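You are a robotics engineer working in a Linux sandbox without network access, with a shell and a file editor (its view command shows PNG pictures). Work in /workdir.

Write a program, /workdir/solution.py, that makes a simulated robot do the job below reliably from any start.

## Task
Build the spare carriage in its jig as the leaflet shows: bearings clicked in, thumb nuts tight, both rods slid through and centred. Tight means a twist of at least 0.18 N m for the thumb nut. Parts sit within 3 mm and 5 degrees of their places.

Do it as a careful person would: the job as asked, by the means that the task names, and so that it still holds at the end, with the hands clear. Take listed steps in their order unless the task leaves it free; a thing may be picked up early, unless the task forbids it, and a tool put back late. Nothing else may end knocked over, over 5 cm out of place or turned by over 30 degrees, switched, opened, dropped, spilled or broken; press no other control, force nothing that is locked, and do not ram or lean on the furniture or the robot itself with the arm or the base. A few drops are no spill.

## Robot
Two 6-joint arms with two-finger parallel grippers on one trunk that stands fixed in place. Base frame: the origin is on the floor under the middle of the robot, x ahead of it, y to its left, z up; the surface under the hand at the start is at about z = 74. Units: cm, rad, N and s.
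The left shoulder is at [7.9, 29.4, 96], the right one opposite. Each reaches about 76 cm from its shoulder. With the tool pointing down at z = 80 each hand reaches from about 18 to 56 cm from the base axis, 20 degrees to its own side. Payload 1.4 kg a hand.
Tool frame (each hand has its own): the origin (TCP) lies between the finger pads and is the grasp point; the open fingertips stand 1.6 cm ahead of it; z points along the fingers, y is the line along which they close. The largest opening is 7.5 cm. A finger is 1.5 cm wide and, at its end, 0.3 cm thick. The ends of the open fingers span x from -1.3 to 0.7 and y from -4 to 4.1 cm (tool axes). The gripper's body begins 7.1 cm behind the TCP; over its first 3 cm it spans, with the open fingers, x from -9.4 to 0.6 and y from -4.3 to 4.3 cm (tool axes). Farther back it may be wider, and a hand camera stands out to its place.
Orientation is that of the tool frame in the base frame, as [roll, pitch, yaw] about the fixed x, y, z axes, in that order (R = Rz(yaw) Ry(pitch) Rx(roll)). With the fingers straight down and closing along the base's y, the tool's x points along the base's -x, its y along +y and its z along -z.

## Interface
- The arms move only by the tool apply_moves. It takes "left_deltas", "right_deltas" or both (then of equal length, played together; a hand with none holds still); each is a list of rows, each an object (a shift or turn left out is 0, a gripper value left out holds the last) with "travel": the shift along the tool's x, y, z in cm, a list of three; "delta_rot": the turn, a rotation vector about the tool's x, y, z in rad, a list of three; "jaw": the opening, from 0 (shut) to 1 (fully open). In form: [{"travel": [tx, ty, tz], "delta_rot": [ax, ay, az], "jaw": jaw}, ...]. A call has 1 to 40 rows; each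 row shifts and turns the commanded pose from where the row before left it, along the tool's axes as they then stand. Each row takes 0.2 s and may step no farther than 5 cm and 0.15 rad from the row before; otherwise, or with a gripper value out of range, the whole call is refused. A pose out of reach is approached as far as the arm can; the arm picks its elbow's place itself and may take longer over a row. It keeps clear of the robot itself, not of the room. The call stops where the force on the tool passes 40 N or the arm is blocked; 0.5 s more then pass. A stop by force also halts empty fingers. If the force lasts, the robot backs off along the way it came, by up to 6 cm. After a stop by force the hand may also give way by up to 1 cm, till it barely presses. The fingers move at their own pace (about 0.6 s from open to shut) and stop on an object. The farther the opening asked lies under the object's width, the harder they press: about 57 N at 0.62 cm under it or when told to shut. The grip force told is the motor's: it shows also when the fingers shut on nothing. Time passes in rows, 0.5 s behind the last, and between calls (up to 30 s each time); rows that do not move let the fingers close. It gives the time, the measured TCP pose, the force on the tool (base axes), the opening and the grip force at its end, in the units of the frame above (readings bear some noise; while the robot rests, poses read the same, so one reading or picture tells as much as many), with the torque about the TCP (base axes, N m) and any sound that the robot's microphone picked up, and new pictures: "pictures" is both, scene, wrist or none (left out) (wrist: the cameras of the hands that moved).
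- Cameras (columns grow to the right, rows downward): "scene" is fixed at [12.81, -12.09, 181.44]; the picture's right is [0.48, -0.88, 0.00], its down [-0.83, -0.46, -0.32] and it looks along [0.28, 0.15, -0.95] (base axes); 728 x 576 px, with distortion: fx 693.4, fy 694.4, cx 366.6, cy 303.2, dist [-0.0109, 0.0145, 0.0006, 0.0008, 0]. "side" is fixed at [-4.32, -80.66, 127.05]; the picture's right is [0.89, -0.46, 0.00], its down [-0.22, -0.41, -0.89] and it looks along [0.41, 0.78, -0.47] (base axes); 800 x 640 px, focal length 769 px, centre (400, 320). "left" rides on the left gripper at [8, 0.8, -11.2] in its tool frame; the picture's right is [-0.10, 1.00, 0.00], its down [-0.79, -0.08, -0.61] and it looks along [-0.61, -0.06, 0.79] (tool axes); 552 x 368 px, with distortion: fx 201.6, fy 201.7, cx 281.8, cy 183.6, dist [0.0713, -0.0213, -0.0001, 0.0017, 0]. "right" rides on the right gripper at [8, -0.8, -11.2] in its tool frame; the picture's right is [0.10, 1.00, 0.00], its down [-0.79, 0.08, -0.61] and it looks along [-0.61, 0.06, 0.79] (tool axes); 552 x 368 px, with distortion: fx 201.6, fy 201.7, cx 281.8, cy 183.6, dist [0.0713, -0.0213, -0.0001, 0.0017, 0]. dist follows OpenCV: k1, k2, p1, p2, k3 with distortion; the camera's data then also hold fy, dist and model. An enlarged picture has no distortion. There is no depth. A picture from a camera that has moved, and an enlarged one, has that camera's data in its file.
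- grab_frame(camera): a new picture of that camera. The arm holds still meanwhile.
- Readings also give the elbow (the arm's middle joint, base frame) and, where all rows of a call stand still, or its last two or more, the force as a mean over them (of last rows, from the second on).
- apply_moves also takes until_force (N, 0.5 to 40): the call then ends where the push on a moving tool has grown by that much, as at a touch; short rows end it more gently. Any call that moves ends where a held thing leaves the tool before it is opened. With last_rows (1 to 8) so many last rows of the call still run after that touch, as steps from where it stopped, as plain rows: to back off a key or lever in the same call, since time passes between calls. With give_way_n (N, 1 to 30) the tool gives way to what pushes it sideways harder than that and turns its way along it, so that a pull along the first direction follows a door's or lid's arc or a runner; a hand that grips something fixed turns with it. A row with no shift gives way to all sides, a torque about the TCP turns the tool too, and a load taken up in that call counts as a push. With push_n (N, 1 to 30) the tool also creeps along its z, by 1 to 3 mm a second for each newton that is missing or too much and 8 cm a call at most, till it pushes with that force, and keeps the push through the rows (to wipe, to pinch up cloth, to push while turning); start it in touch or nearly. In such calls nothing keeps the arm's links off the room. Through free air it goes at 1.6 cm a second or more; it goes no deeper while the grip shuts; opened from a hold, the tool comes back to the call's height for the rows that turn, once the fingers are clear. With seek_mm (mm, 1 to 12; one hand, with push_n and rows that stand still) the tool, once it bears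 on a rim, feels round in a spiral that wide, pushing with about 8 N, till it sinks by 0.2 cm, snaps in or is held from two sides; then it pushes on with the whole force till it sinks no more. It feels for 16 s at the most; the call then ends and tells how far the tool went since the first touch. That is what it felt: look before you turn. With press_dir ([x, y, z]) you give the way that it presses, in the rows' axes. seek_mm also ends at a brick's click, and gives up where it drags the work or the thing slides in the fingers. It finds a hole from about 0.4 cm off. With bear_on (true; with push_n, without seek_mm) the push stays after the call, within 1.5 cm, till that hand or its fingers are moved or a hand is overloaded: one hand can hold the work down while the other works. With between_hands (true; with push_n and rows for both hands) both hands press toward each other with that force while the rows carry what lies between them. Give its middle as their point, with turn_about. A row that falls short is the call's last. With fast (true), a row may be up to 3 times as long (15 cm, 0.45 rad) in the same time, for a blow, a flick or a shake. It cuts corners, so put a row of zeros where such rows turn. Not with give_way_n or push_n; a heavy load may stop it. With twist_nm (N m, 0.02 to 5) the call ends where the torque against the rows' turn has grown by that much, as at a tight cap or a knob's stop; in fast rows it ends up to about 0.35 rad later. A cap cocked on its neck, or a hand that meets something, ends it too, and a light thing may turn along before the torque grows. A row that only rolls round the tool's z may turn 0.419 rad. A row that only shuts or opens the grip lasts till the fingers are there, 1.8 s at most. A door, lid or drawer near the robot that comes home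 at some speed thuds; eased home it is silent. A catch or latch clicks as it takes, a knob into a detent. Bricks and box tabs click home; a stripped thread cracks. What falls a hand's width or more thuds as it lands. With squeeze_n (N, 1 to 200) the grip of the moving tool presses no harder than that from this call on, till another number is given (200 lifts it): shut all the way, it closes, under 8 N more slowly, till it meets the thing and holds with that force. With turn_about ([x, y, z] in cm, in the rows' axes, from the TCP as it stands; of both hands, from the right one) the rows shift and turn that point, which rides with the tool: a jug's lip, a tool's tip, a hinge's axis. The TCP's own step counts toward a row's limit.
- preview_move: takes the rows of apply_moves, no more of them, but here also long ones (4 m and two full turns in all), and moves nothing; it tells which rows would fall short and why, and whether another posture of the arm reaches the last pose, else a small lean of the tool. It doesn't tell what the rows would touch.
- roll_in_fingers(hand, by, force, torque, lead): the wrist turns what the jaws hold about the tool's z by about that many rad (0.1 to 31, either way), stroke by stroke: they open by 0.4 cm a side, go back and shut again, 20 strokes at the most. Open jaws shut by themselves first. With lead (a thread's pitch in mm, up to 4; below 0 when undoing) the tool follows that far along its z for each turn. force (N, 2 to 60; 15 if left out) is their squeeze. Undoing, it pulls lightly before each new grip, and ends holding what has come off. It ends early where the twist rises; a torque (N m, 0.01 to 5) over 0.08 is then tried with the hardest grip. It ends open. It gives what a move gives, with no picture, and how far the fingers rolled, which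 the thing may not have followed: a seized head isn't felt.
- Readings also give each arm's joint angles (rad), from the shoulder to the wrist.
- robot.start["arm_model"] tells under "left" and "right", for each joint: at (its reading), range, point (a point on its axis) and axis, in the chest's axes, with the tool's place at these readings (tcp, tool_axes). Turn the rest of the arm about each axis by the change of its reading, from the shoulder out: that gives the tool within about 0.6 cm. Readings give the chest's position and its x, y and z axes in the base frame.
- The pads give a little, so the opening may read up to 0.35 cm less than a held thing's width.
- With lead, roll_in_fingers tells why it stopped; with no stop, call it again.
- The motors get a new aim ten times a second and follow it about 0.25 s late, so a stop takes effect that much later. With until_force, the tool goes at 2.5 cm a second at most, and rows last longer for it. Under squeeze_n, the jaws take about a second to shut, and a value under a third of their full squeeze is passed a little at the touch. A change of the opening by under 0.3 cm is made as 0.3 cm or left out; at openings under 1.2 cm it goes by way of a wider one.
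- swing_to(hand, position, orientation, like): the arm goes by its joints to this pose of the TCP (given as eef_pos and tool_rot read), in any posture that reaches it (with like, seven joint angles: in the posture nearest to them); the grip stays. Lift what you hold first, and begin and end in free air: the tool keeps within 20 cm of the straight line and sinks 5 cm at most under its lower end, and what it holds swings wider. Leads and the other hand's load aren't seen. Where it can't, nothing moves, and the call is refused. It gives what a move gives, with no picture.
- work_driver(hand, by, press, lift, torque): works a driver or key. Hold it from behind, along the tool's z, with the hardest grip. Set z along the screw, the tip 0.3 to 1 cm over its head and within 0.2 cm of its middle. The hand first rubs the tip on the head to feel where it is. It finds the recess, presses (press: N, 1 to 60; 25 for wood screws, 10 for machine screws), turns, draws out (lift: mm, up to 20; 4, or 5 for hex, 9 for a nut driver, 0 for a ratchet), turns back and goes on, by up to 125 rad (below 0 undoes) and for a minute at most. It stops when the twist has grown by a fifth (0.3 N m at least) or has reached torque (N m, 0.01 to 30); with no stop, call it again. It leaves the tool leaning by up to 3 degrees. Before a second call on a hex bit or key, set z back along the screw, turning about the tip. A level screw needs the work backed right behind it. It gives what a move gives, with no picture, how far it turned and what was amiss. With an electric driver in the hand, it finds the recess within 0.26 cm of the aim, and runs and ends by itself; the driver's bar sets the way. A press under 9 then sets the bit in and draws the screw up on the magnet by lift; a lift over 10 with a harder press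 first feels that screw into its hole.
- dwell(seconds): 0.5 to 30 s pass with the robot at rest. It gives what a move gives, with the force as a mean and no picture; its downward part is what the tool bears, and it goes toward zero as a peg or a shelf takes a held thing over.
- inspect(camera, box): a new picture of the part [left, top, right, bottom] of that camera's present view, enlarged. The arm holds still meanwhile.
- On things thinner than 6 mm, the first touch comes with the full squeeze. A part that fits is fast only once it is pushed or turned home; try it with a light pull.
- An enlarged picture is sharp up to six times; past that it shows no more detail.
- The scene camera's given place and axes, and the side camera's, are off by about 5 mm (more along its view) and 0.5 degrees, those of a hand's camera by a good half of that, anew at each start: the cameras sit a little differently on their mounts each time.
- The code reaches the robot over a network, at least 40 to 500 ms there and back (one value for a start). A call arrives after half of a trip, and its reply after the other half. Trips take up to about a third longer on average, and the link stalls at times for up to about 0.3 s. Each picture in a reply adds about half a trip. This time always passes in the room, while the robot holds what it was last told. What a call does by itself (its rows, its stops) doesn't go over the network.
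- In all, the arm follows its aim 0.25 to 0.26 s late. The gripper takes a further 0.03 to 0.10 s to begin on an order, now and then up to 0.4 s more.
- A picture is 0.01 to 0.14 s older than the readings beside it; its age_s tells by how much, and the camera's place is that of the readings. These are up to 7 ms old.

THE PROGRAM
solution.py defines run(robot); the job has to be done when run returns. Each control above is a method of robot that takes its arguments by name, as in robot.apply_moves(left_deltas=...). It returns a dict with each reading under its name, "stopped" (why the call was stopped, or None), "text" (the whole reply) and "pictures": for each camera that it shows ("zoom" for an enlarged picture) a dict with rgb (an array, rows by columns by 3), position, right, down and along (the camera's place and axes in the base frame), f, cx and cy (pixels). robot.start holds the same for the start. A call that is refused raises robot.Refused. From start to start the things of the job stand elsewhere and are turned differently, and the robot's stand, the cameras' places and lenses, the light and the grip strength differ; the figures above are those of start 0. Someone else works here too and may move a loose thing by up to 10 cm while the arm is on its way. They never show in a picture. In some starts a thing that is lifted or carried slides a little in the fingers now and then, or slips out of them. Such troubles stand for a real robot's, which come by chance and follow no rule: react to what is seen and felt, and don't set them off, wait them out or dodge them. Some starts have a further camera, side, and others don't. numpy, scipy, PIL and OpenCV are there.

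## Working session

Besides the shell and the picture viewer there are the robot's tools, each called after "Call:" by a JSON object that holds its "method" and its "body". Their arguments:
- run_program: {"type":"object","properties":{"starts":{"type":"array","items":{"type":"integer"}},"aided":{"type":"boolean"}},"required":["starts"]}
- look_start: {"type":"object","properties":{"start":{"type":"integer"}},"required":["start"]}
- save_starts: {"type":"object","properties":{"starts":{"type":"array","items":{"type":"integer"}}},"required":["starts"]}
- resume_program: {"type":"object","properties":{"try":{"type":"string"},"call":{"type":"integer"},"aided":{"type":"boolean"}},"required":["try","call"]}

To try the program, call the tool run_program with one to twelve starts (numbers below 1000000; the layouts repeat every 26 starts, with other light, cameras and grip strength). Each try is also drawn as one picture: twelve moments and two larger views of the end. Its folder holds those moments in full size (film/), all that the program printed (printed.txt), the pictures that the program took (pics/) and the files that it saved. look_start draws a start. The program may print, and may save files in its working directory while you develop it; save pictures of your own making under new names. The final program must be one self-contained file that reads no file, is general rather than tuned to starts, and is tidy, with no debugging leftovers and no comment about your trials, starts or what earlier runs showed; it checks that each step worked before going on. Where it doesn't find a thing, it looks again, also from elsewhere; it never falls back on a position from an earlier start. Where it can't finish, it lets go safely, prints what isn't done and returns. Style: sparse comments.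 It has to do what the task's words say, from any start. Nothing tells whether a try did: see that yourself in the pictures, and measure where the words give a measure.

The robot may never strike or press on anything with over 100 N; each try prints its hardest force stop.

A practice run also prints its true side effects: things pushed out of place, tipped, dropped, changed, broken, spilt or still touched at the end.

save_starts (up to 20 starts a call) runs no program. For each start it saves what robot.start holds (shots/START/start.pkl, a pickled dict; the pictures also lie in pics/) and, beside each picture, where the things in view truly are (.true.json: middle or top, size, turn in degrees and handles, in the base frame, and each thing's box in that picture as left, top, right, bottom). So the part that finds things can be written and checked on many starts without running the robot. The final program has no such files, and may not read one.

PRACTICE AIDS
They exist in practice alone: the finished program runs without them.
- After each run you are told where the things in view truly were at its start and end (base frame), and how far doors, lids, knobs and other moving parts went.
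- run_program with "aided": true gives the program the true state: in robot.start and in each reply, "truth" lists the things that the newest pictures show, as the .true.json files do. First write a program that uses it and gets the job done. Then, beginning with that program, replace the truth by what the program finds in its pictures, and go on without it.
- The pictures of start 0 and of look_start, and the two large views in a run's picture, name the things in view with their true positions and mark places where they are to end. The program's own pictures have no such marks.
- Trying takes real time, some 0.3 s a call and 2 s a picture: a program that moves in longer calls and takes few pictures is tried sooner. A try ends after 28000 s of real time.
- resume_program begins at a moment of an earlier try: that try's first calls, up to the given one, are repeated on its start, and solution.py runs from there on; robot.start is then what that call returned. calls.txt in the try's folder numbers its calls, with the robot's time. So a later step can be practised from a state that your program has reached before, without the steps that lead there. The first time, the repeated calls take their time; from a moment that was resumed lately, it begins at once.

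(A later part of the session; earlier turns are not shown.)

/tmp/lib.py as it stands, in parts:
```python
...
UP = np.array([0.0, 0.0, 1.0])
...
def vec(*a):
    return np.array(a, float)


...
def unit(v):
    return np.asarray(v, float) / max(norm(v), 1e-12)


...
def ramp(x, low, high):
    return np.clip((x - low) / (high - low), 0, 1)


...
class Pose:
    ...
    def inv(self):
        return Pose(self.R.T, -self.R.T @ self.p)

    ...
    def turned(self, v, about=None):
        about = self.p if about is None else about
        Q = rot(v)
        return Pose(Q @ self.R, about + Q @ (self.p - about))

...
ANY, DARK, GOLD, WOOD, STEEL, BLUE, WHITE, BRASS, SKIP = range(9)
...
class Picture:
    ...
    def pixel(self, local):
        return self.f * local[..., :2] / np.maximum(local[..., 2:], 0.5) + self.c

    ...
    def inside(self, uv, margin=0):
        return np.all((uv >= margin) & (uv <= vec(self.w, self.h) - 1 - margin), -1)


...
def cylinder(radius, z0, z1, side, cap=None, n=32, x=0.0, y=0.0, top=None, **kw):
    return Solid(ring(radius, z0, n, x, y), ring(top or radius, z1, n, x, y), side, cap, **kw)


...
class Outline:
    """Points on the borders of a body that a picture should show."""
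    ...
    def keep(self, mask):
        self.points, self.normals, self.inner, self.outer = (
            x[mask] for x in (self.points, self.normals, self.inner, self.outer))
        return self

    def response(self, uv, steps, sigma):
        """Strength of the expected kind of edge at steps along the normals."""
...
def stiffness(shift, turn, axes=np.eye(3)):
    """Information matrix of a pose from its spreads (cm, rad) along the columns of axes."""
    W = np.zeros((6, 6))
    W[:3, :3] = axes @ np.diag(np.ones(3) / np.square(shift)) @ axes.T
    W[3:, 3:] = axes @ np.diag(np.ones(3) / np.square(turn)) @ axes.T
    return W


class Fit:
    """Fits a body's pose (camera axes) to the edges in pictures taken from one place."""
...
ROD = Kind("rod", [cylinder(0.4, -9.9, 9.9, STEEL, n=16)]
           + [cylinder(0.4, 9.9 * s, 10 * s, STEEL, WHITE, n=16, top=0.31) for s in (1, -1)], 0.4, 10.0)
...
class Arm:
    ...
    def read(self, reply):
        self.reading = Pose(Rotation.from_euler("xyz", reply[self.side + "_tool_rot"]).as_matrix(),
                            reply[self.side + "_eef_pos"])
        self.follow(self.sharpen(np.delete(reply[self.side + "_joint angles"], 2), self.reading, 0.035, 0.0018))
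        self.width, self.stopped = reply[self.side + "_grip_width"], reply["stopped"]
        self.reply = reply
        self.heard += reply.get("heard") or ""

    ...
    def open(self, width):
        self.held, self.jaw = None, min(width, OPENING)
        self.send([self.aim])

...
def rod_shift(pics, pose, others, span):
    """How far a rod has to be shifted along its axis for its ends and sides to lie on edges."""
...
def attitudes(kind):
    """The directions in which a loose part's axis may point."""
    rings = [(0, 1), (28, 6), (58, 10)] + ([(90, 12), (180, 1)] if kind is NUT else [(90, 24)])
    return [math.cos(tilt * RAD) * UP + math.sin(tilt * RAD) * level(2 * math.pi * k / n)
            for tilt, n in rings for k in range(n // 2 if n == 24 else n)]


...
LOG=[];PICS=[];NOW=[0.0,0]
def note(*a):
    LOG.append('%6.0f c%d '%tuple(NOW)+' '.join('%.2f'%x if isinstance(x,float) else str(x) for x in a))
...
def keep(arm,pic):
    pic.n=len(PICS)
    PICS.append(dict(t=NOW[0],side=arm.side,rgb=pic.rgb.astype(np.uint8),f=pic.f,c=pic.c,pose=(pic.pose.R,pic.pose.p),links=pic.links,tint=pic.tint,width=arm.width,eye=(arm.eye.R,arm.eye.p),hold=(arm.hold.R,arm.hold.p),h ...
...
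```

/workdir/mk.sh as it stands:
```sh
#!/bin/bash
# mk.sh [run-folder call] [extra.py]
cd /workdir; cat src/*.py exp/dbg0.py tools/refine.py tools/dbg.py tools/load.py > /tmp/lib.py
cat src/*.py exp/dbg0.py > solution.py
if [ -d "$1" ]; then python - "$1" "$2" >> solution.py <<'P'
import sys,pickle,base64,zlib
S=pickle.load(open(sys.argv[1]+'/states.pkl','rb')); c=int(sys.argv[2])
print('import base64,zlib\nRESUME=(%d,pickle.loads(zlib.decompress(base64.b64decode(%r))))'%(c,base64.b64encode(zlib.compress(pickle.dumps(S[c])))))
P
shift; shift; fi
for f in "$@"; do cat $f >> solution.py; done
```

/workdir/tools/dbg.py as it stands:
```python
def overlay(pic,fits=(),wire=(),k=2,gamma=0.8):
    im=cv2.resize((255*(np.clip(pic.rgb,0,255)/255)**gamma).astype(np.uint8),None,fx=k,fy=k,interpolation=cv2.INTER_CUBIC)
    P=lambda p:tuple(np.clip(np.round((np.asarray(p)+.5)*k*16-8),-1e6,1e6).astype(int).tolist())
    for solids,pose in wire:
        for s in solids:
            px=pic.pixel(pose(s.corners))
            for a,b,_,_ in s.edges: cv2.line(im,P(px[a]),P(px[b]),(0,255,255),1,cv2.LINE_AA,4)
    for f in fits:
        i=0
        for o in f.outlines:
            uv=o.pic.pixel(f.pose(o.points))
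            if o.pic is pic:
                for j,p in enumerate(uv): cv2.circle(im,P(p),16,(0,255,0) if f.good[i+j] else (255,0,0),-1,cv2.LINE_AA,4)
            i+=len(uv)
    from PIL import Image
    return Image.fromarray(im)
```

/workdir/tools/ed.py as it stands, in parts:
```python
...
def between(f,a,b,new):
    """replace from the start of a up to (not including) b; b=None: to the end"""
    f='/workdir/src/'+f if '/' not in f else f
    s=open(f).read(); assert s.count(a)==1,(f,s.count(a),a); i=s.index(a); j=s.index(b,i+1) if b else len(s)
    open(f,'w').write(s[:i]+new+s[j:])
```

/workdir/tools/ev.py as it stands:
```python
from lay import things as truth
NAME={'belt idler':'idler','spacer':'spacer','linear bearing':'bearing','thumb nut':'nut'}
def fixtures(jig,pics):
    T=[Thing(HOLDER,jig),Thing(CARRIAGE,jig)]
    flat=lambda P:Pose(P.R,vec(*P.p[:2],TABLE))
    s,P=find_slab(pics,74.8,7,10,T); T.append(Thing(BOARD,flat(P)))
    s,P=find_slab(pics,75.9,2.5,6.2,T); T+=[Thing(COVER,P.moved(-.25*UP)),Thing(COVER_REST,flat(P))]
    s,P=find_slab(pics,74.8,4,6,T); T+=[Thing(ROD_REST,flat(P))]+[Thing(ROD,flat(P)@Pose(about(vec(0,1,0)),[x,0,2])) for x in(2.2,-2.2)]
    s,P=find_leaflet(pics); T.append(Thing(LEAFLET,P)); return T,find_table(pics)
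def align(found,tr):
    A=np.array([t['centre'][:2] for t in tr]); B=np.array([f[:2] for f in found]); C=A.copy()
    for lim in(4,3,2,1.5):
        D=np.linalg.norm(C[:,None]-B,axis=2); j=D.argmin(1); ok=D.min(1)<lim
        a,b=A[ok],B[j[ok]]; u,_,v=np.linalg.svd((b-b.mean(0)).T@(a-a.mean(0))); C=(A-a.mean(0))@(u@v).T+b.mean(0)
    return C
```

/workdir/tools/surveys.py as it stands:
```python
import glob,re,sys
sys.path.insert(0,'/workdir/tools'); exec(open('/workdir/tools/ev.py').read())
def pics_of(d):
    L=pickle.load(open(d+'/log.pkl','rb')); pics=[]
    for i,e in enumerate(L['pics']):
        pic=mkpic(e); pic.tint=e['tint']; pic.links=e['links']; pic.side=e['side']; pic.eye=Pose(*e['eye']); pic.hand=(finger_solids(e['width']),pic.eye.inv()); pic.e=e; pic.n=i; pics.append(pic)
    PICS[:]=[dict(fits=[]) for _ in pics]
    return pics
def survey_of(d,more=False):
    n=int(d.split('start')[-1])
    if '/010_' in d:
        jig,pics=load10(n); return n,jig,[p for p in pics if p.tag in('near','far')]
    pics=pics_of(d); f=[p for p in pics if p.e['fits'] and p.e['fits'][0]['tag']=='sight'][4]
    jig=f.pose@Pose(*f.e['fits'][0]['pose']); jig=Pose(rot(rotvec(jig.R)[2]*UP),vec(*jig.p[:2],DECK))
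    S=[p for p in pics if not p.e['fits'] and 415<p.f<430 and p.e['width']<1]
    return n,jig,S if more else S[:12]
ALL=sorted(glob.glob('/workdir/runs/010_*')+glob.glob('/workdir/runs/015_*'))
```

View /tmp/o.png

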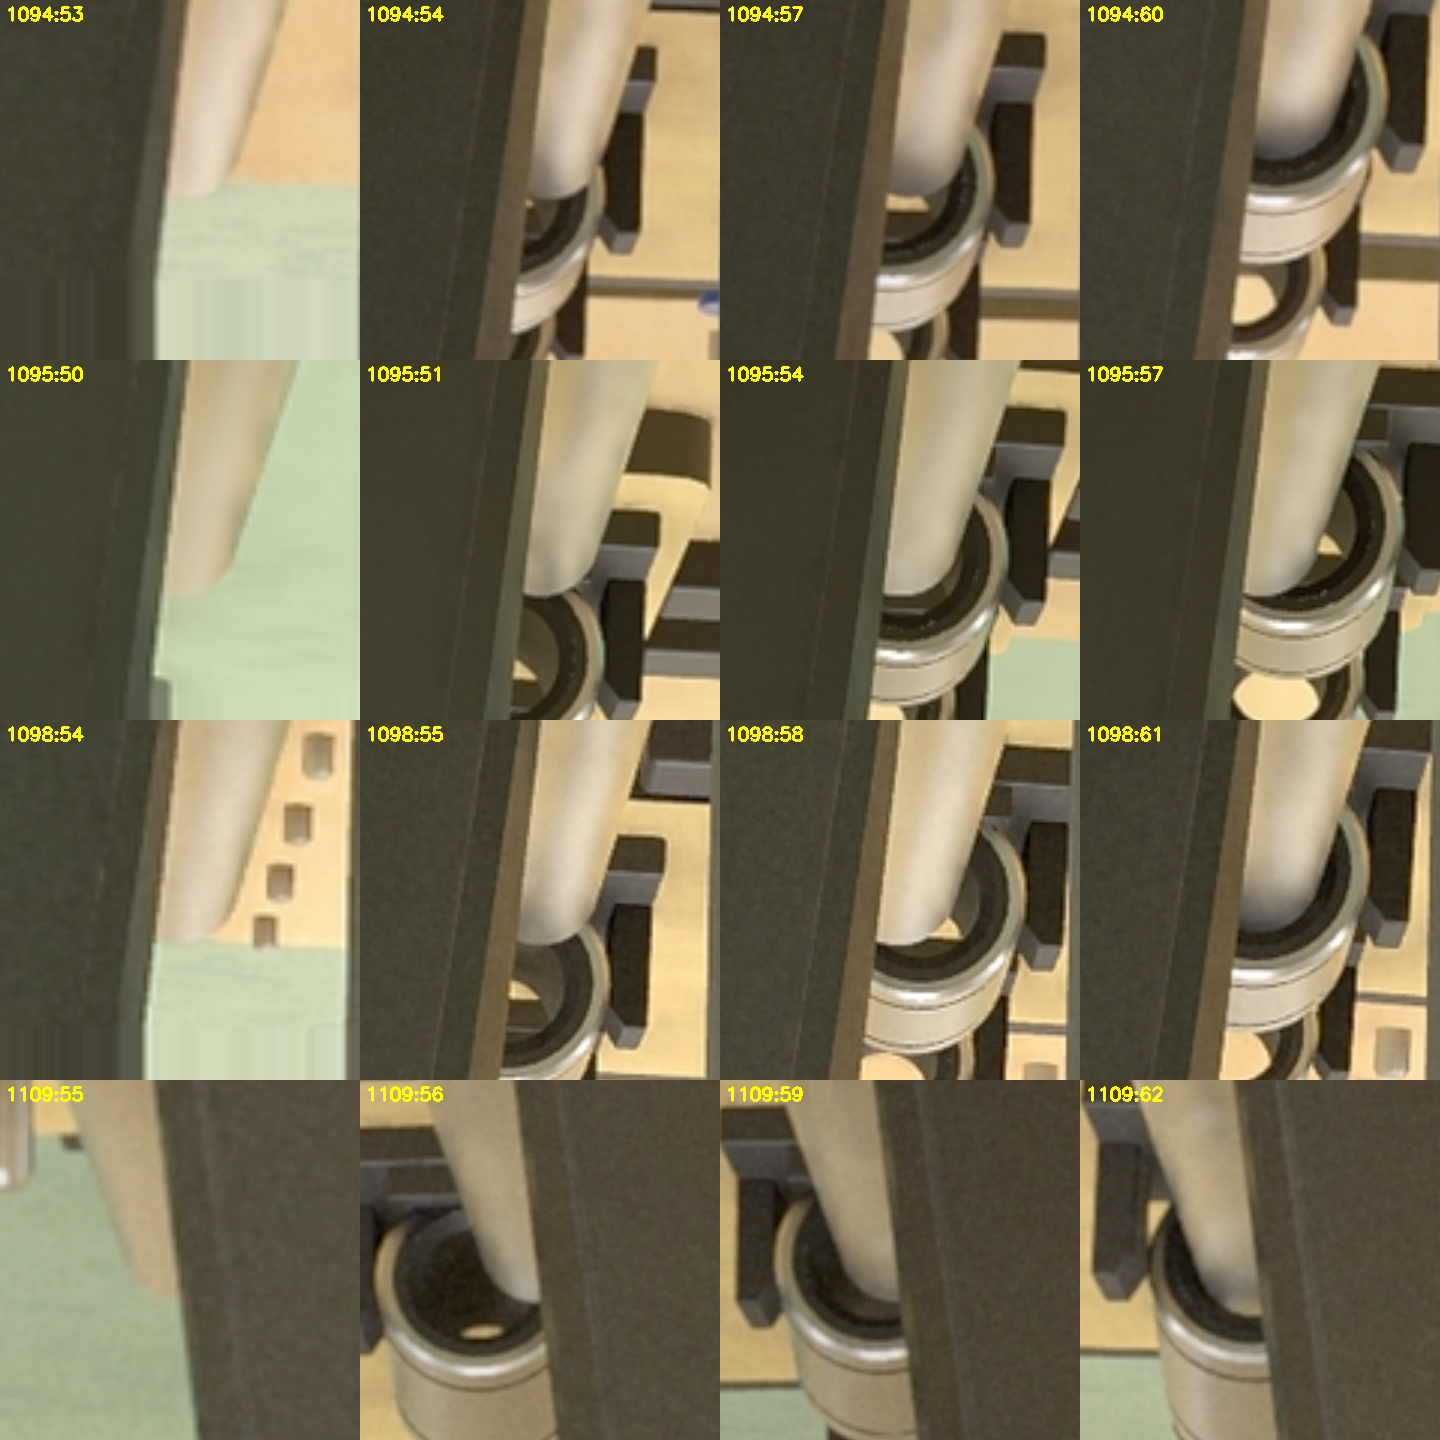

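```bash
cd /workdir && cat > /tmp/e.py <<'E'
import sys; sys.path.insert(0,'/workdir/tools'); from ed import *
between('e_find.py','def rod_shift(','def attitudes(','''def rod_end(pics, pose, others, end, span):
    """How far along the axis one end of a rod is seen from where it should be, and how clearly."""
    shifts, steps = np.arange(-span, span + 0.01, 0.04), vec(-1, 0, 1)
    score = -3 * np.abs(shifts)
    for pic in pics:
        def strength(outline, points):
            uv = pic.pixel(pose(points))
            return (ramp(outline.response(uv, steps, 1.0).max(1), 3, 14) - 0.4) * pic.inside(uv, 3)

        sides = Outline(pic, [cylinder(0.4, end * (10 - span), end * (10 + span), STEEL, n=16)], pose, others)
        sides.keep(np.abs(end * sides.points[:, 2] - 10) < span - 0.01)
        if len(sides.points):
            score += (end * (sides.points[:, 2] - shifts[:, None]) < 10) @ strength(sides, sides.points)
        rim = Outline(pic, ROD.solids, pose, others, 2.0, margin=-100)
        rim.keep(end * rim.points[:, 2] > 9.85)
        if len(rim.points):
            score += [np.sum(strength(rim, rim.points + s * UP) - strength(rim, rim.points * (0.4, 0.4, 1) + s * UP))
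                      for s in shifts]
    shift = shifts[score.argmax()]
    return shift, score.max() - score[np.abs(shifts - shift) > 0.35].max()


def fit_held_rod(pics, pose, grip, firmness, others, reaches):
    """The rear end tells how far the rod stands out, the tip how it is pitched about the grip."""
    pose = Fit(pics, ROD.solids, pose, firmness, others, reaches).pose
    (rear, clear), (tip, _) = (rod_end(pics, pose, others, end, 1.6) for end in (-1, 1))
    ray, pose = unit(pose((10 + tip) * UP)), pose @ Pose(p=rear * (clear > 3) * UP)
    pitched = [pose.turned(a * grip.R[:, 1], grip.p) for a in np.arange(-0.1, 0.1, 0.002)]
    note('  rod ends', rear, clear, tip, _)  #DBG
    return Fit(pics, ROD.solids, max(pitched, key=lambda p: unit(p(10 * UP)) @ ray), firmness, others, reaches[-2:])


''')
E
python /tmp/e.py; ./mk.sh; cat > /tmp/t.py <<'E'
exec(open('/tmp/lib.py').read()); exec(open('tools/surveys.py').read())
from PIL import Image; from mont import mont
ims=[]
for n,groups in((1094,[(52,),(54,56),(57,59)]),(1095,[(49,),(51,53),(54,56)]),(1098,[(53,),(55,57),(58,60)]),(1109,[(54,),(56,58),(59,61)])):
    A=pics_of('/workdir/runs/015_start%d'%n)
    for g in groups:
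        pics=[A[i] for i in g]; tool=pics[0].eye.inv(); hold=Pose(*pics[0].e['hold']); out=[]
        for dz,a in((0,0),(.6,.02),(-.6,-.02)):
            firm,scale=stiffness(vec(.2,.05,.2),vec(.03,.04,.03),tool.R),pics[0].f/14
            fit=fit_held_rod(pics,tool@hold.turned([0,a,0])@Pose(p=dz*UP),tool,firm,[pics[0].hand],(max(.15*scale,6),max(.06*scale,4),3,2.5)); H=pics[0].eye@fit.pose
            out.append('%.2f %s %s'%(fit.support,H([0,0,10]),LOG[-1].split('ends')[1]))
        print(n,g,' | '.join(out))
E
python /tmp/t.py
```

```text
1094 (52,) 0.79 [-10.4   -0.04   7.84]  0.68 78.09 0.00 0.78 | 0.88 [-10.76  -0.12   7.6 ]  0.04 70.27 0.80 0.38 | 0.68 [-10.44  -0.04   7.89]  1.32 80.62 -0.12 1.55
1094 (54, 56) 0.82 [-10.43   0.1    8.17]  0.72 80.67 -1.32 2.16 | 0.82 [-10.45   0.1    8.18]  0.04 67.61 -1.44 1.85 | 0.41 [-10.39  -0.02   8.2 ]  1.36 85.94 -1.28 4.21
1094 (57, 59) 0.79 [-10.36   0.12   8.22]  0.68 63.08 -1.44 3.75 | 0.79 [-10.36   0.12   8.24]  0.04 64.21 -1.52 1.95 | 0.70 [-10.33   0.12   8.2 ]  1.36 81.88 -1.36 0.99
1095 (49,) 0.78 [-10.12   0.04   7.53]  0.20 80.29 0.00 1.16 | 0.79 [-10.08   0.04   7.51]  -0.64 62.15 0.00 1.12 | 0.67 [-10.4    0.08   7.85]  1.08 34.40 0.08 0.99
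1095 (51, 53) 0.87 [-10.31   0.06   7.7 ]  0.60 66.16 0.08 4.14 | 0.88 [-10.22   0.05   7.6 ]  -0.68 51.46 0.04 5.17 | 0.83 [-10.17   0.05   7.56]  0.56 67.61 0.04 4.89
1095 (54, 56) 0.88 [-10.14   0.05   7.53]  0.04 101.55 0.08 4.73 | 0.89 [-10.12   0.04   7.51]  -0.92 64.86 0.08 4.94 | 0.85 [-10.14   0.05   7.53]  0.60 90.00 0.24 6.11
1098 (53,) 0.88 [-9.86  0.02  7.52]  -0.04 61.58 0.00 1.11 | 0.83 [-9.81  0.02  7.51]  -0.96 62.24 0.00 1.39 | 0.86 [-9.81  0.02  7.51]  0.68 66.26 0.00 1.49
1098 (55, 57) 0.72 [-9.73  0.05  7.78]  0.04 87.24 -1.24 1.36 | 0.82 [-9.79 -0.01  7.49]  -0.80 76.09 0.16 0.18 | 0.84 [-9.83 -0.01  7.53]  0.60 115.04 0.32 0.96
1098 (58, 60) 0.83 [-9.86 -0.02  7.55]  0.04 74.69 0.00 0.70 | 0.86 [-9.81 -0.02  7.5 ]  -0.88 65.08 0.00 0.52 | 0.84 [-9.82 -0.02  7.5 ]  0.52 95.22 0.00 0.65
1109 (54,) 0.90 [-10.62   0.06   7.65]  0.68 54.34 -0.04 1.14 | 0.89 [-10.68   0.09   7.52]  -0.04 66.24 0.08 1.08 | 0.58 [-10.73   0.05   7.49]  1.16 5.20 0.00 1.08
1109 (56, 58) 0.80 [-10.56  -0.09   8.15]  0.80 73.09 -0.96 0.53 | 0.75 [-10.52  -0.07   8.01]  0.20 73.20 -0.68 0.25 | 0.82 [-10.74  -0.04   8.04]  1.48 72.53 -1.24 0.53
1109 (59, 61) 0.81 [-10.65  -0.07   8.06]  0.64 70.21 -1.24 1.06 | 0.75 [-10.53  -0.08   8.02]  0.04 80.67 -1.08 0.70 | 0.81 [-10.61  -0.1    8.15]  1.36 80.31 -1.20 1.50
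```

```bash
cd /workdir && ls && wc -l src/*.py && cat mk.sh && cat exp/dbg0.py
```

```text
exp
mk.sh
pics
runs
shots
solution.py
src
start0
tools
   162 src/a_geom.py
   295 src/b_vision.py
   103 src/c_models.py
   259 src/d_arm.py
   350 src/e_find.py
   163 src/f_plan.py
   277 src/g_bench.py
   475 src/h_job.py
  2084 total
#!/bin/bash
# mk.sh [run-folder call] [extra.py]
cd /workdir; cat src/*.py exp/dbg0.py tools/refine.py tools/dbg.py tools/load.py > /tmp/lib.py
cat src/*.py exp/dbg0.py > solution.py
if [ -d "$1" ]; then python - "$1" "$2" >> solution.py <<'P'
import sys,pickle,base64,zlib
S=pickle.load(open(sys.argv[1]+'/states.pkl','rb')); c=int(sys.argv[2])
print('import base64,zlib\nRESUME=(%d,pickle.loads(zlib.decompress(base64.b64decode(%r))))'%(c,base64.b64encode(zlib.compress(pickle.dumps(S[c])))))
P
shift; shift; fi
for f in "$@"; do cat $f >> solution.py; done
import pickle,time,os
np.set_printoptions(precision=2,suppress=True,linewidth=220)
LOG=[];PICS=[];NOW=[0.0,0]
def note(*a):
    LOG.append('%6.0f c%d '%tuple(NOW)+' '.join('%.2f'%x if isinstance(x,float) else str(x) for x in a))
TR=[]
def trace(arm,n):
    r=arm.reply; NOW[0]=r["time"]
    TR.append(dict(t=r['time'],side=arm.side,n=n,q=arm.q.copy(),aim=arm.aim.copy(),way=arm.way.copy(),load=arm.load.copy(),drag=arm.drag.copy(),w=arm.width,g=r[arm.side+'_grasp_force'],F=r[arm.side+'_ft_force'],M=r[arm.side+'_moment'],p=arm.pose().p))
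    extra=[l for l in r['text'].split('\n') if not l.startswith(('left_','right_','time','chest')) and 'joints allow' not in l]
    if extra: note('   text',arm.side,' | '.join(extra)[:260])
def keep(arm,pic):
    pic.n=len(PICS)
    PICS.append(dict(t=NOW[0],side=arm.side,rgb=pic.rgb.astype(np.uint8),f=pic.f,c=pic.c,pose=(pic.pose.R,pic.pose.p),links=pic.links,tint=pic.tint,width=arm.width,eye=(arm.eye.R,arm.eye.p),hold=(arm.hold.R,arm.hold.p),held=arm.held and arm.held.kind.name,fits=[]))
def snap(tag,fit,pics):
    for pic in pics:
        PICS[pic.n]['fits'].append(dict(tag=tag,pose=(fit.pose.R,fit.pose.p),support=fit.support,count=fit.count,
            uv=[(o.pic.pixel(fit.pose(o.points)),fit.good[i:i+len(o.points)]) for o,i in zip(fit.outlines,np.cumsum([0]+[len(o.points) for o in fit.outlines])) if o.pic is pic] if fit.count else []))
def dump():
    open('log.txt','w').write('\n'.join(LOG)+'\n'); pickle.dump(dict(pics=PICS,trace=TR),open('log.pkl','wb'))
class Counted:
    def __init__(s,r): s.r=r; s.start=r.start; s.Refused=r.Refused
    def __getattr__(s,n):
        def f(*a,**k):
            NOW[1]+=1; return getattr(s.r,n)(*a,**k)
        return f
def plain(x,job):
    if isinstance(x,Pose): return ('Pose',x.R,x.p)
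    if isinstance(x,Thing): return ('Thing',job.things.index(x))
    if isinstance(x,Arm): return ('Arm',x.side)
    if isinstance(x,Solid): return ('Solid',x.__dict__)
    return x
def unplain(x,job):
    if isinstance(x,tuple) and x and isinstance(x[0],str):
        if x[0]=='Pose': return Pose(x[1],x[2])
        if x[0]=='Thing': return job.things[x[1]]
        if x[0]=='Arm': return getattr(job,x[1])
        if x[0]=='Solid': s=Solid.__new__(Solid); s.__dict__.update(x[1]); return s
    return x
STATES={}
def checkpoint(job,tag,**k):
    note('CHECKPOINT',tag,'call',NOW[1])
    STATES[NOW[1]]=copy.deepcopy(dict(tag=tag,t=NOW[0],extra={a:plain(b,job) for a,b in k.items()},things=[(t.kind.name,t.pose.R,t.pose.p,t.merit,t.mounted) for t in job.things],
        job={a:plain(b,job) for a,b in job.__dict__.items() if a not in('things','arms','left','right')},
        arms=[{a:plain(b,job) for a,b in arm.__dict__.items() if a not in('robot','kin','reply')}|{'base':arm.kin.base} for arm in job.arms]))
    STATES[NOW[1]]['arms']=[a|{'lens':{k:(v if k!='rgb' else np.zeros((368,552,0))) for k,v in a['lens'].items()}} for a in STATES[NOW[1]]['arms']]
    pickle.dump(STATES,open('states.pkl','wb'))
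def restore(robot,S):
    job=Job.__new__(Job); K={k.name:k for k in globals().values() if isinstance(k,Kind)}; job.things=[]
    for n,R,p,m,mo in S['things']:
        t=Thing(K[n],Pose(R,p),m); t.mounted=mo; job.things.append(t)
    job.arms=job.right,job.left=Arm.__new__(Arm),Arm.__new__(Arm)
    for arm,d in zip(job.arms,S['arms']):
        arm.__dict__.update({a:unplain(b,job) for a,b in d.items()}); arm.robot=robot; arm.kin=Kinematics(arm.side,d['base'])
    job.__dict__.update({a:unplain(b,job) for a,b in S['job'].items()})
    return job,{a:unplain(b,job) for a,b in S['extra'].items()}
RESUME=None
def run(robot):
    import traceback
    robot=Counted(robot)
    try:
        if RESUME:
            job,extra=restore(robot,RESUME[1]); NOW[:]=RESUME[1]['t'],RESUME[0]
        else: job,extra=Job(robot),{}
        main(job,extra)
    except Exception:
        note(traceback.format_exc())
    finally: dump()
def main(job,extra): job.build()
```

```bash
cd /workdir && cat src/a_geom.py src/c_models.py
```

```text
import copy
import functools
import itertools
import math

import cv2
import numpy as np
from scipy import ndimage, spatial
from scipy.spatial.transform import Rotation

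# ---------------------------------------------------------------- geometry

RAD = math.pi / 180
UP = np.array([0.0, 0.0, 1.0])
TABLE = 74.0


def vec(*a):
    return np.array(a, float)


def norm(v):
    return float(np.linalg.norm(v))


def unit(v):
    return np.asarray(v, float) / max(norm(v), 1e-12)


def cross(a, b):
    return vec(a[1] * b[2] - a[2] * b[1], a[2] * b[0] - a[0] * b[2], a[0] * b[1] - a[1] * b[0])


def ramp(x, low, high):
    return np.clip((x - low) / (high - low), 0, 1)


def rot(v):
    return cv2.Rodrigues(np.asarray(v, float).reshape(3, 1))[0]


def rotvec(R):
    return Rotation.from_matrix(R).as_rotvec()


def wrap(a, period=2 * math.pi):
    return (a + period / 2) % period - period / 2


def level(angle):
    return vec(math.cos(angle), math.sin(angle), 0)


def swing(a, b):
    """The shortest turn from direction a to direction b."""
    return unit(cross(a, b)) * math.atan2(norm(cross(a, b)), a @ b)


def about(axis):
    """Axes whose z is this direction."""
    x = unit(cross(axis, UP)) if abs(axis[2]) < 0.999 else unit(cross(vec(0, 1, 0), axis))
    return np.stack([x, cross(axis, x), axis], 1)


class Pose:
    def __init__(self, R=None, p=None):
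        self.R = np.eye(3) if R is None else np.array(R, float)
        self.p = np.zeros(3) if p is None else np.array(p, float)

    def __matmul__(self, other):
        R = self.R @ other.R
        return Pose(1.5 * R - 0.5 * R @ R.T @ R, self.R @ other.p + self.p)

    def __call__(self, points):
        return np.asarray(points, float) @ self.R.T + self.p

    def inv(self):
        return Pose(self.R.T, -self.R.T @ self.p)

    def moved(self, shift):
        return Pose(self.R, self.p + shift)

    def turned(self, v, about=None):
        about = self.p if about is None else about
        Q = rot(v)
        return Pose(Q @ self.R, about + Q @ (self.p - about))

    def toward(self, other, t):
        return Pose(self.R @ rot(t * rotvec(self.R.T @ other.R)), self.p + t * (other.p - self.p))

    def gap(self, other):
        return norm(other.p - self.p), norm(rotvec(self.R.T @ other.R))


def tool_axes(yaw, tilt, roll=0.0):
    """Fingers down, leaning toward the heading `yaw` by `tilt`, the camera on the other side."""
    down = np.diag([-1.0, 1.0, -1.0])
    return rot([0, 0, yaw]) @ rot([0, -tilt, 0]) @ down @ rot([0, 0, roll])


# ---------------------------------------------------------------- arm kinematics

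SHOULDER, UPPER, FORE, WRIST, ELBOW_SET = 2.0, 26.4, 25.225, 7.4, 0.24
FLANGE = vec(4.4, 0, 16.63)
LIMITS = np.array([[-2.583, 3.019], [-1.535, 2.059], [0.035, 3.054],
                   [-1.535, 1.535], [0.035, 3.106], [-2.059, 2.059]])
MIRROR = np.diag([1.0, -1.0, 1.0])


class Kinematics:
    """Closed-form model of one arm; the left is the mirror image of the right."""

    def __init__(self, side, base):
        self.M = MIRROR if side == "left" else np.eye(3)
        self.base = np.array(base, float)

    def chain(self, q):
        out, side = level(q[0]), level(q[0] + math.pi / 2)
        along = lambda a: math.sin(a) * out + math.cos(a) * UP
        a3 = q[1] + q[2] + q[3]
        shoulder = SHOULDER * out
        elbow = shoulder + UPPER * along(q[1])
        wrist = elbow + FORE * along(q[1] + q[2] - ELBOW_SET)
        centre = wrist + WRIST * along(a3)
        z = math.sin(q[4]) * along(a3) + math.cos(q[4]) * side
        w = along(a3 + math.pi / 2)
        x = math.cos(q[5]) * w + math.sin(q[5]) * cross(z, w)
        R = np.stack([x, cross(z, x), z], 1)
        points = np.array([0 * out, shoulder, elbow, wrist, centre, centre]) @ self.M + self.base
        axes = np.array([UP, side, side, side, w, z]) @ self.M * self.M[1, 1]
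        return Pose(self.M @ R @ self.M, self.M @ (centre + R @ FLANGE) + self.base), points, axes

    def forward(self, q):
        return self.chain(q)[0]

    def jacobian(self, q):
        pose, points, axes = self.chain(q)
        return np.vstack([np.cross(axes, pose.p - points).T, axes.T])

    def inverse(self, pose):
        """Joint angles, and the reach to spare in cm (below zero: out of reach)."""
        R = self.M @ pose.R @ self.M
        centre = self.M @ (pose.p - self.base) - R @ FLANGE
        q0 = math.atan2(centre[1], centre[0])
        out, side = level(q0), level(q0 + math.pi / 2)
        x, z = R[:, 0], R[:, 2]
        a3 = math.atan2(z @ out, z[2]) % (2 * math.pi)
        r = centre @ out - WRIST * math.sin(a3) - SHOULDER
        h = centre[2] - WRIST * math.cos(a3)
        d = math.hypot(r, h)
        bend = math.acos(max(-1, min(1, (d * d - UPPER ** 2 - FORE ** 2) / (2 * UPPER * FORE))))
        q1 = math.atan2(r, h) - math.atan2(FORE * math.sin(bend), UPPER + FORE * math.cos(bend))
        q2 = bend + ELBOW_SET
        w = math.cos(a3) * out - math.sin(a3) * UP
        q = vec(q0, q1, q2, a3 - q1 - q2, math.acos(max(-1, min(1, z @ side))),
                math.atan2(-R[:, 1] @ w, x @ w))
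        return q, UPPER + FORE - d

    def spare(self, pose):
        """Room to the nearest limit: cm of reach, or tenths of a radian of a joint."""
        q, reach = self.inverse(pose)
        return min(reach, 10 * float(np.min(np.minimum(q - LIMITS[:, 0], LIMITS[:, 1] - q))))


# ---------------------------------------------------------------- the things

# Carriage axes: origin in the middle of the base plate's top, the rods along y.
DECK = TABLE + 2.3
ALONG = about(vec(0, 1, 0))
CORNERS = [(1, 1), (1, -1), (-1, 1), (-1, -1)]
CLIPS = [vec(4.2 * sx, 3.6 * sy, 1.05) for sx, sy in CORNERS]
PINS = [vec(1.3 * sx, 1.7 * sy, 1.9) for sx, sy in CORNERS]
STUDS = [vec(0, 4.8 * sy, 3.6) for sy in (1, -1)]


def disc(radius, z, material, x=0.0, y=0.0):
    return cylinder(radius, z - 0.002, z + 0.002, ANY, material, n=16, x=x, y=y)


def jig_solids():
    label = prism(oblong(-7.36, 0, 0.01, 3.7), -1.95, -0.85, SKIP)
    stand = [prism(oblong(0, 0, 7.35, 7.9), -2.3, -0.5, WOOD), label]
    plate = [prism(oblong(0, 0, 5.6, 6.2, 0.4), -0.5, 0, DARK, GOLD)]
    for (sx, sy), (x, y, _), (px, py, top) in zip(CORNERS, CLIPS, PINS):
        stand += [prism(oblong(6.12 * sx, 1.4 * sy, 0.47, 0.59), -0.5, -0.07, DARK),
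                  prism(oblong(2.4 * sx, 6.71 * sy, 0.99, 0.46), -0.5, -0.07, DARK)]
        plate += [prism(oblong(x, y, 1.1, 1.55), 0, 0.3, DARK),
                  cylinder(0.45, 0, 0.3, STEEL, n=12, x=px, y=py),
                  cylinder(0.25, 0.3, top - 0.18, STEEL, n=12, x=px, y=py),
                  cylinder(0.25, top - 0.18, top, STEEL, n=12, x=px, y=py, top=0.16)]
        for s in (1, -1):
            plate += [prism(oblong(x + 0.96 * s, y, 0.13, 0.5), 0.3, 1.23, DARK),
                      prism(oblong(x, y + 1.4 * s, 0.6, 0.14), 0.3, 0.55, DARK)]
    for x, y, top in STUDS:
        plate += [cylinder(0.3, 0, top - 0.14, STEEL, n=12, y=y),
                  cylinder(0.3, top - 0.14, top, STEEL, n=12, y=y, top=0.21)]
    return stand, plate


STAND, PLATE = jig_solids()
JIG = STAND + PLATE


class Kind:
    """A shape; a round part has its axis along z."""

    def __init__(self, name, solids, radius=0.0, half=0.0, zoom=6.0):
        self.name, self.solids, self.radius, self.half, self.zoom = name, solids, radius, half, zoom
        points = []
        for s in solids:
            step = max(0.22, np.ptp(s.corners, axis=0).max() / 45)
            points += [np.linspace(a, b, 2 + int(norm(b - a) / step)) for a, b in s.corners[s.edges[:, :2]]]
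        points = np.vstack(points)
        self.points = points[np.unique(np.round(points / 0.17), axis=0, return_index=True)[1]]
        self.slabs = [s for s in solids if np.sort(np.ptp(s.corners, axis=0))[1] > 2]

    def extent(self, axis):
        """How far the part reaches below its middle."""
        return self.half * abs(axis[2]) + self.radius * math.hypot(axis[0], axis[1])


class Thing:
    def __init__(self, kind, pose, merit=0.0):
        self.kind, self.pose, self.merit = kind, pose, merit
        self.mounted = False


def blocks(name, material, *boxes):
    return Kind(name, [prism(oblong(*box[:4]), *box[4:], material) for box in boxes])


BEARING = Kind("bearing", [cylinder(0.75, -1.19, 1.19, STEEL), disc(0.57, 1.2, DARK), disc(0.57, -1.2, DARK)], 0.75, 1.2)
IDLER = Kind("idler", [cylinder(0.9, 0.55, 0.7, BLUE, creased=True), cylinder(0.62, -0.55, 0.55, BLUE),
                       cylinder(0.9, -0.7, -0.55, BLUE, creased=True)], 0.9, 0.7)
SPACER = Kind("spacer", [cylinder(0.7, -0.98, 0.98, WHITE, creased=True)], 0.7, 1.0)
NUT = Kind("nut", [cylinder(1.272, -0.21, 0.61, BRASS), cylinder(0.67, -0.65, -0.21, BRASS),
                   disc(0.327, 0.65, ANY), disc(0.327, -0.65, ANY)], 1.3, 0.65, zoom=3.3)
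ROD = Kind("rod", [cylinder(0.4, -9.9, 9.9, STEEL, n=16)]
           + [cylinder(0.4, 9.9 * s, 10 * s, STEEL, WHITE, n=16, top=0.31) for s in (1, -1)], 0.4, 10.0)
COVER = Kind("cover", [prism(oblong(0, 0, 2.5, 6.2, 0.5), -0.25, 0.25, DARK, GOLD)]
             + [disc(0.33, 0.25, DARK, y=y) for y in (4.8, -4.8)])
WANTED = {BEARING: 4, IDLER: 4, SPACER: 2, NUT: 2}
CARRIAGE, HOLDER = Kind("carriage", PLATE), Kind("jig", STAND)
BOARD = Kind("parts board", [prism(oblong(0, 0, 7, 10), 0, 0.8, WOOD)] + [
    solid for y in (-7.2, -2.4, 2.4, 7.2) for peg, ridge in ((4.7, -3.5), (0.1, -5.3))
    for solid in (cylinder(0.2, 0.8, 1.4, STEEL, n=8, x=peg, y=y), prism(oblong(ridge, y, 0.15, 0.6), 0.8, 1.15, WOOD))])
ROD_REST = blocks("rod rest", WOOD, (0, 0, 4, 6, 0, 0.6), *[(0, y, 3.3, 0.6, 0.6, 1.6) for y in (5, -5)],
                  *[(x, y, 0.15, 0.6, 1.6, 2) for y in (5, -5) for x in (-2.8, -1.6, 1.6, 2.8)])
COVER_REST = blocks("cover rest", WOOD, (0, 0, 2.2, 4.5, 0, 0.5), *[(0, y, 2.9, 0.55, 0, 1.4) for y in (3.7, -3.7)])
PLATFORM = blocks("robot's platform", DARK, (0, 0, 16.3, 43.7, 0, 10.8))
LEAFLET = Kind("leaflet", [Solid(*[[(0, y, 0), (17, y, 25.5), (19, y, 0)] for y in (-21.3, 21.3)], WHITE)])

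# Gripper in tool axes. A finger's sections: z, x of its back, y of its inner and its outer face.
OPENING, FRONT, TIP = 7.5, 0.6, vec(0, 0, 1.2)
SECTIONS = [(1.49, -0.65, -0.02, 0.24), (-1.14, -2.81, 0.03, 0.71), (-4.5, -6.44, 0.45, 2.11)]


def finger_solids(width):
    solids = []
    for s in (1, -1):
        rings = [np.array([(x, s * (width / 2 + y), z) for x, y in
                           ((FRONT, inner), (FRONT, outer), (back, outer), (back, inner))])
                 for z, back, inner, outer in SECTIONS]
        solids += [Solid(a, b, DARK) for a, b in zip(rings, rings[1:])]
    return solids + [prism(oblong(-4.4, 0, 5.1, max(4.3, width / 2 + 2.8)), -8.7, -4.5, SKIP)]
```

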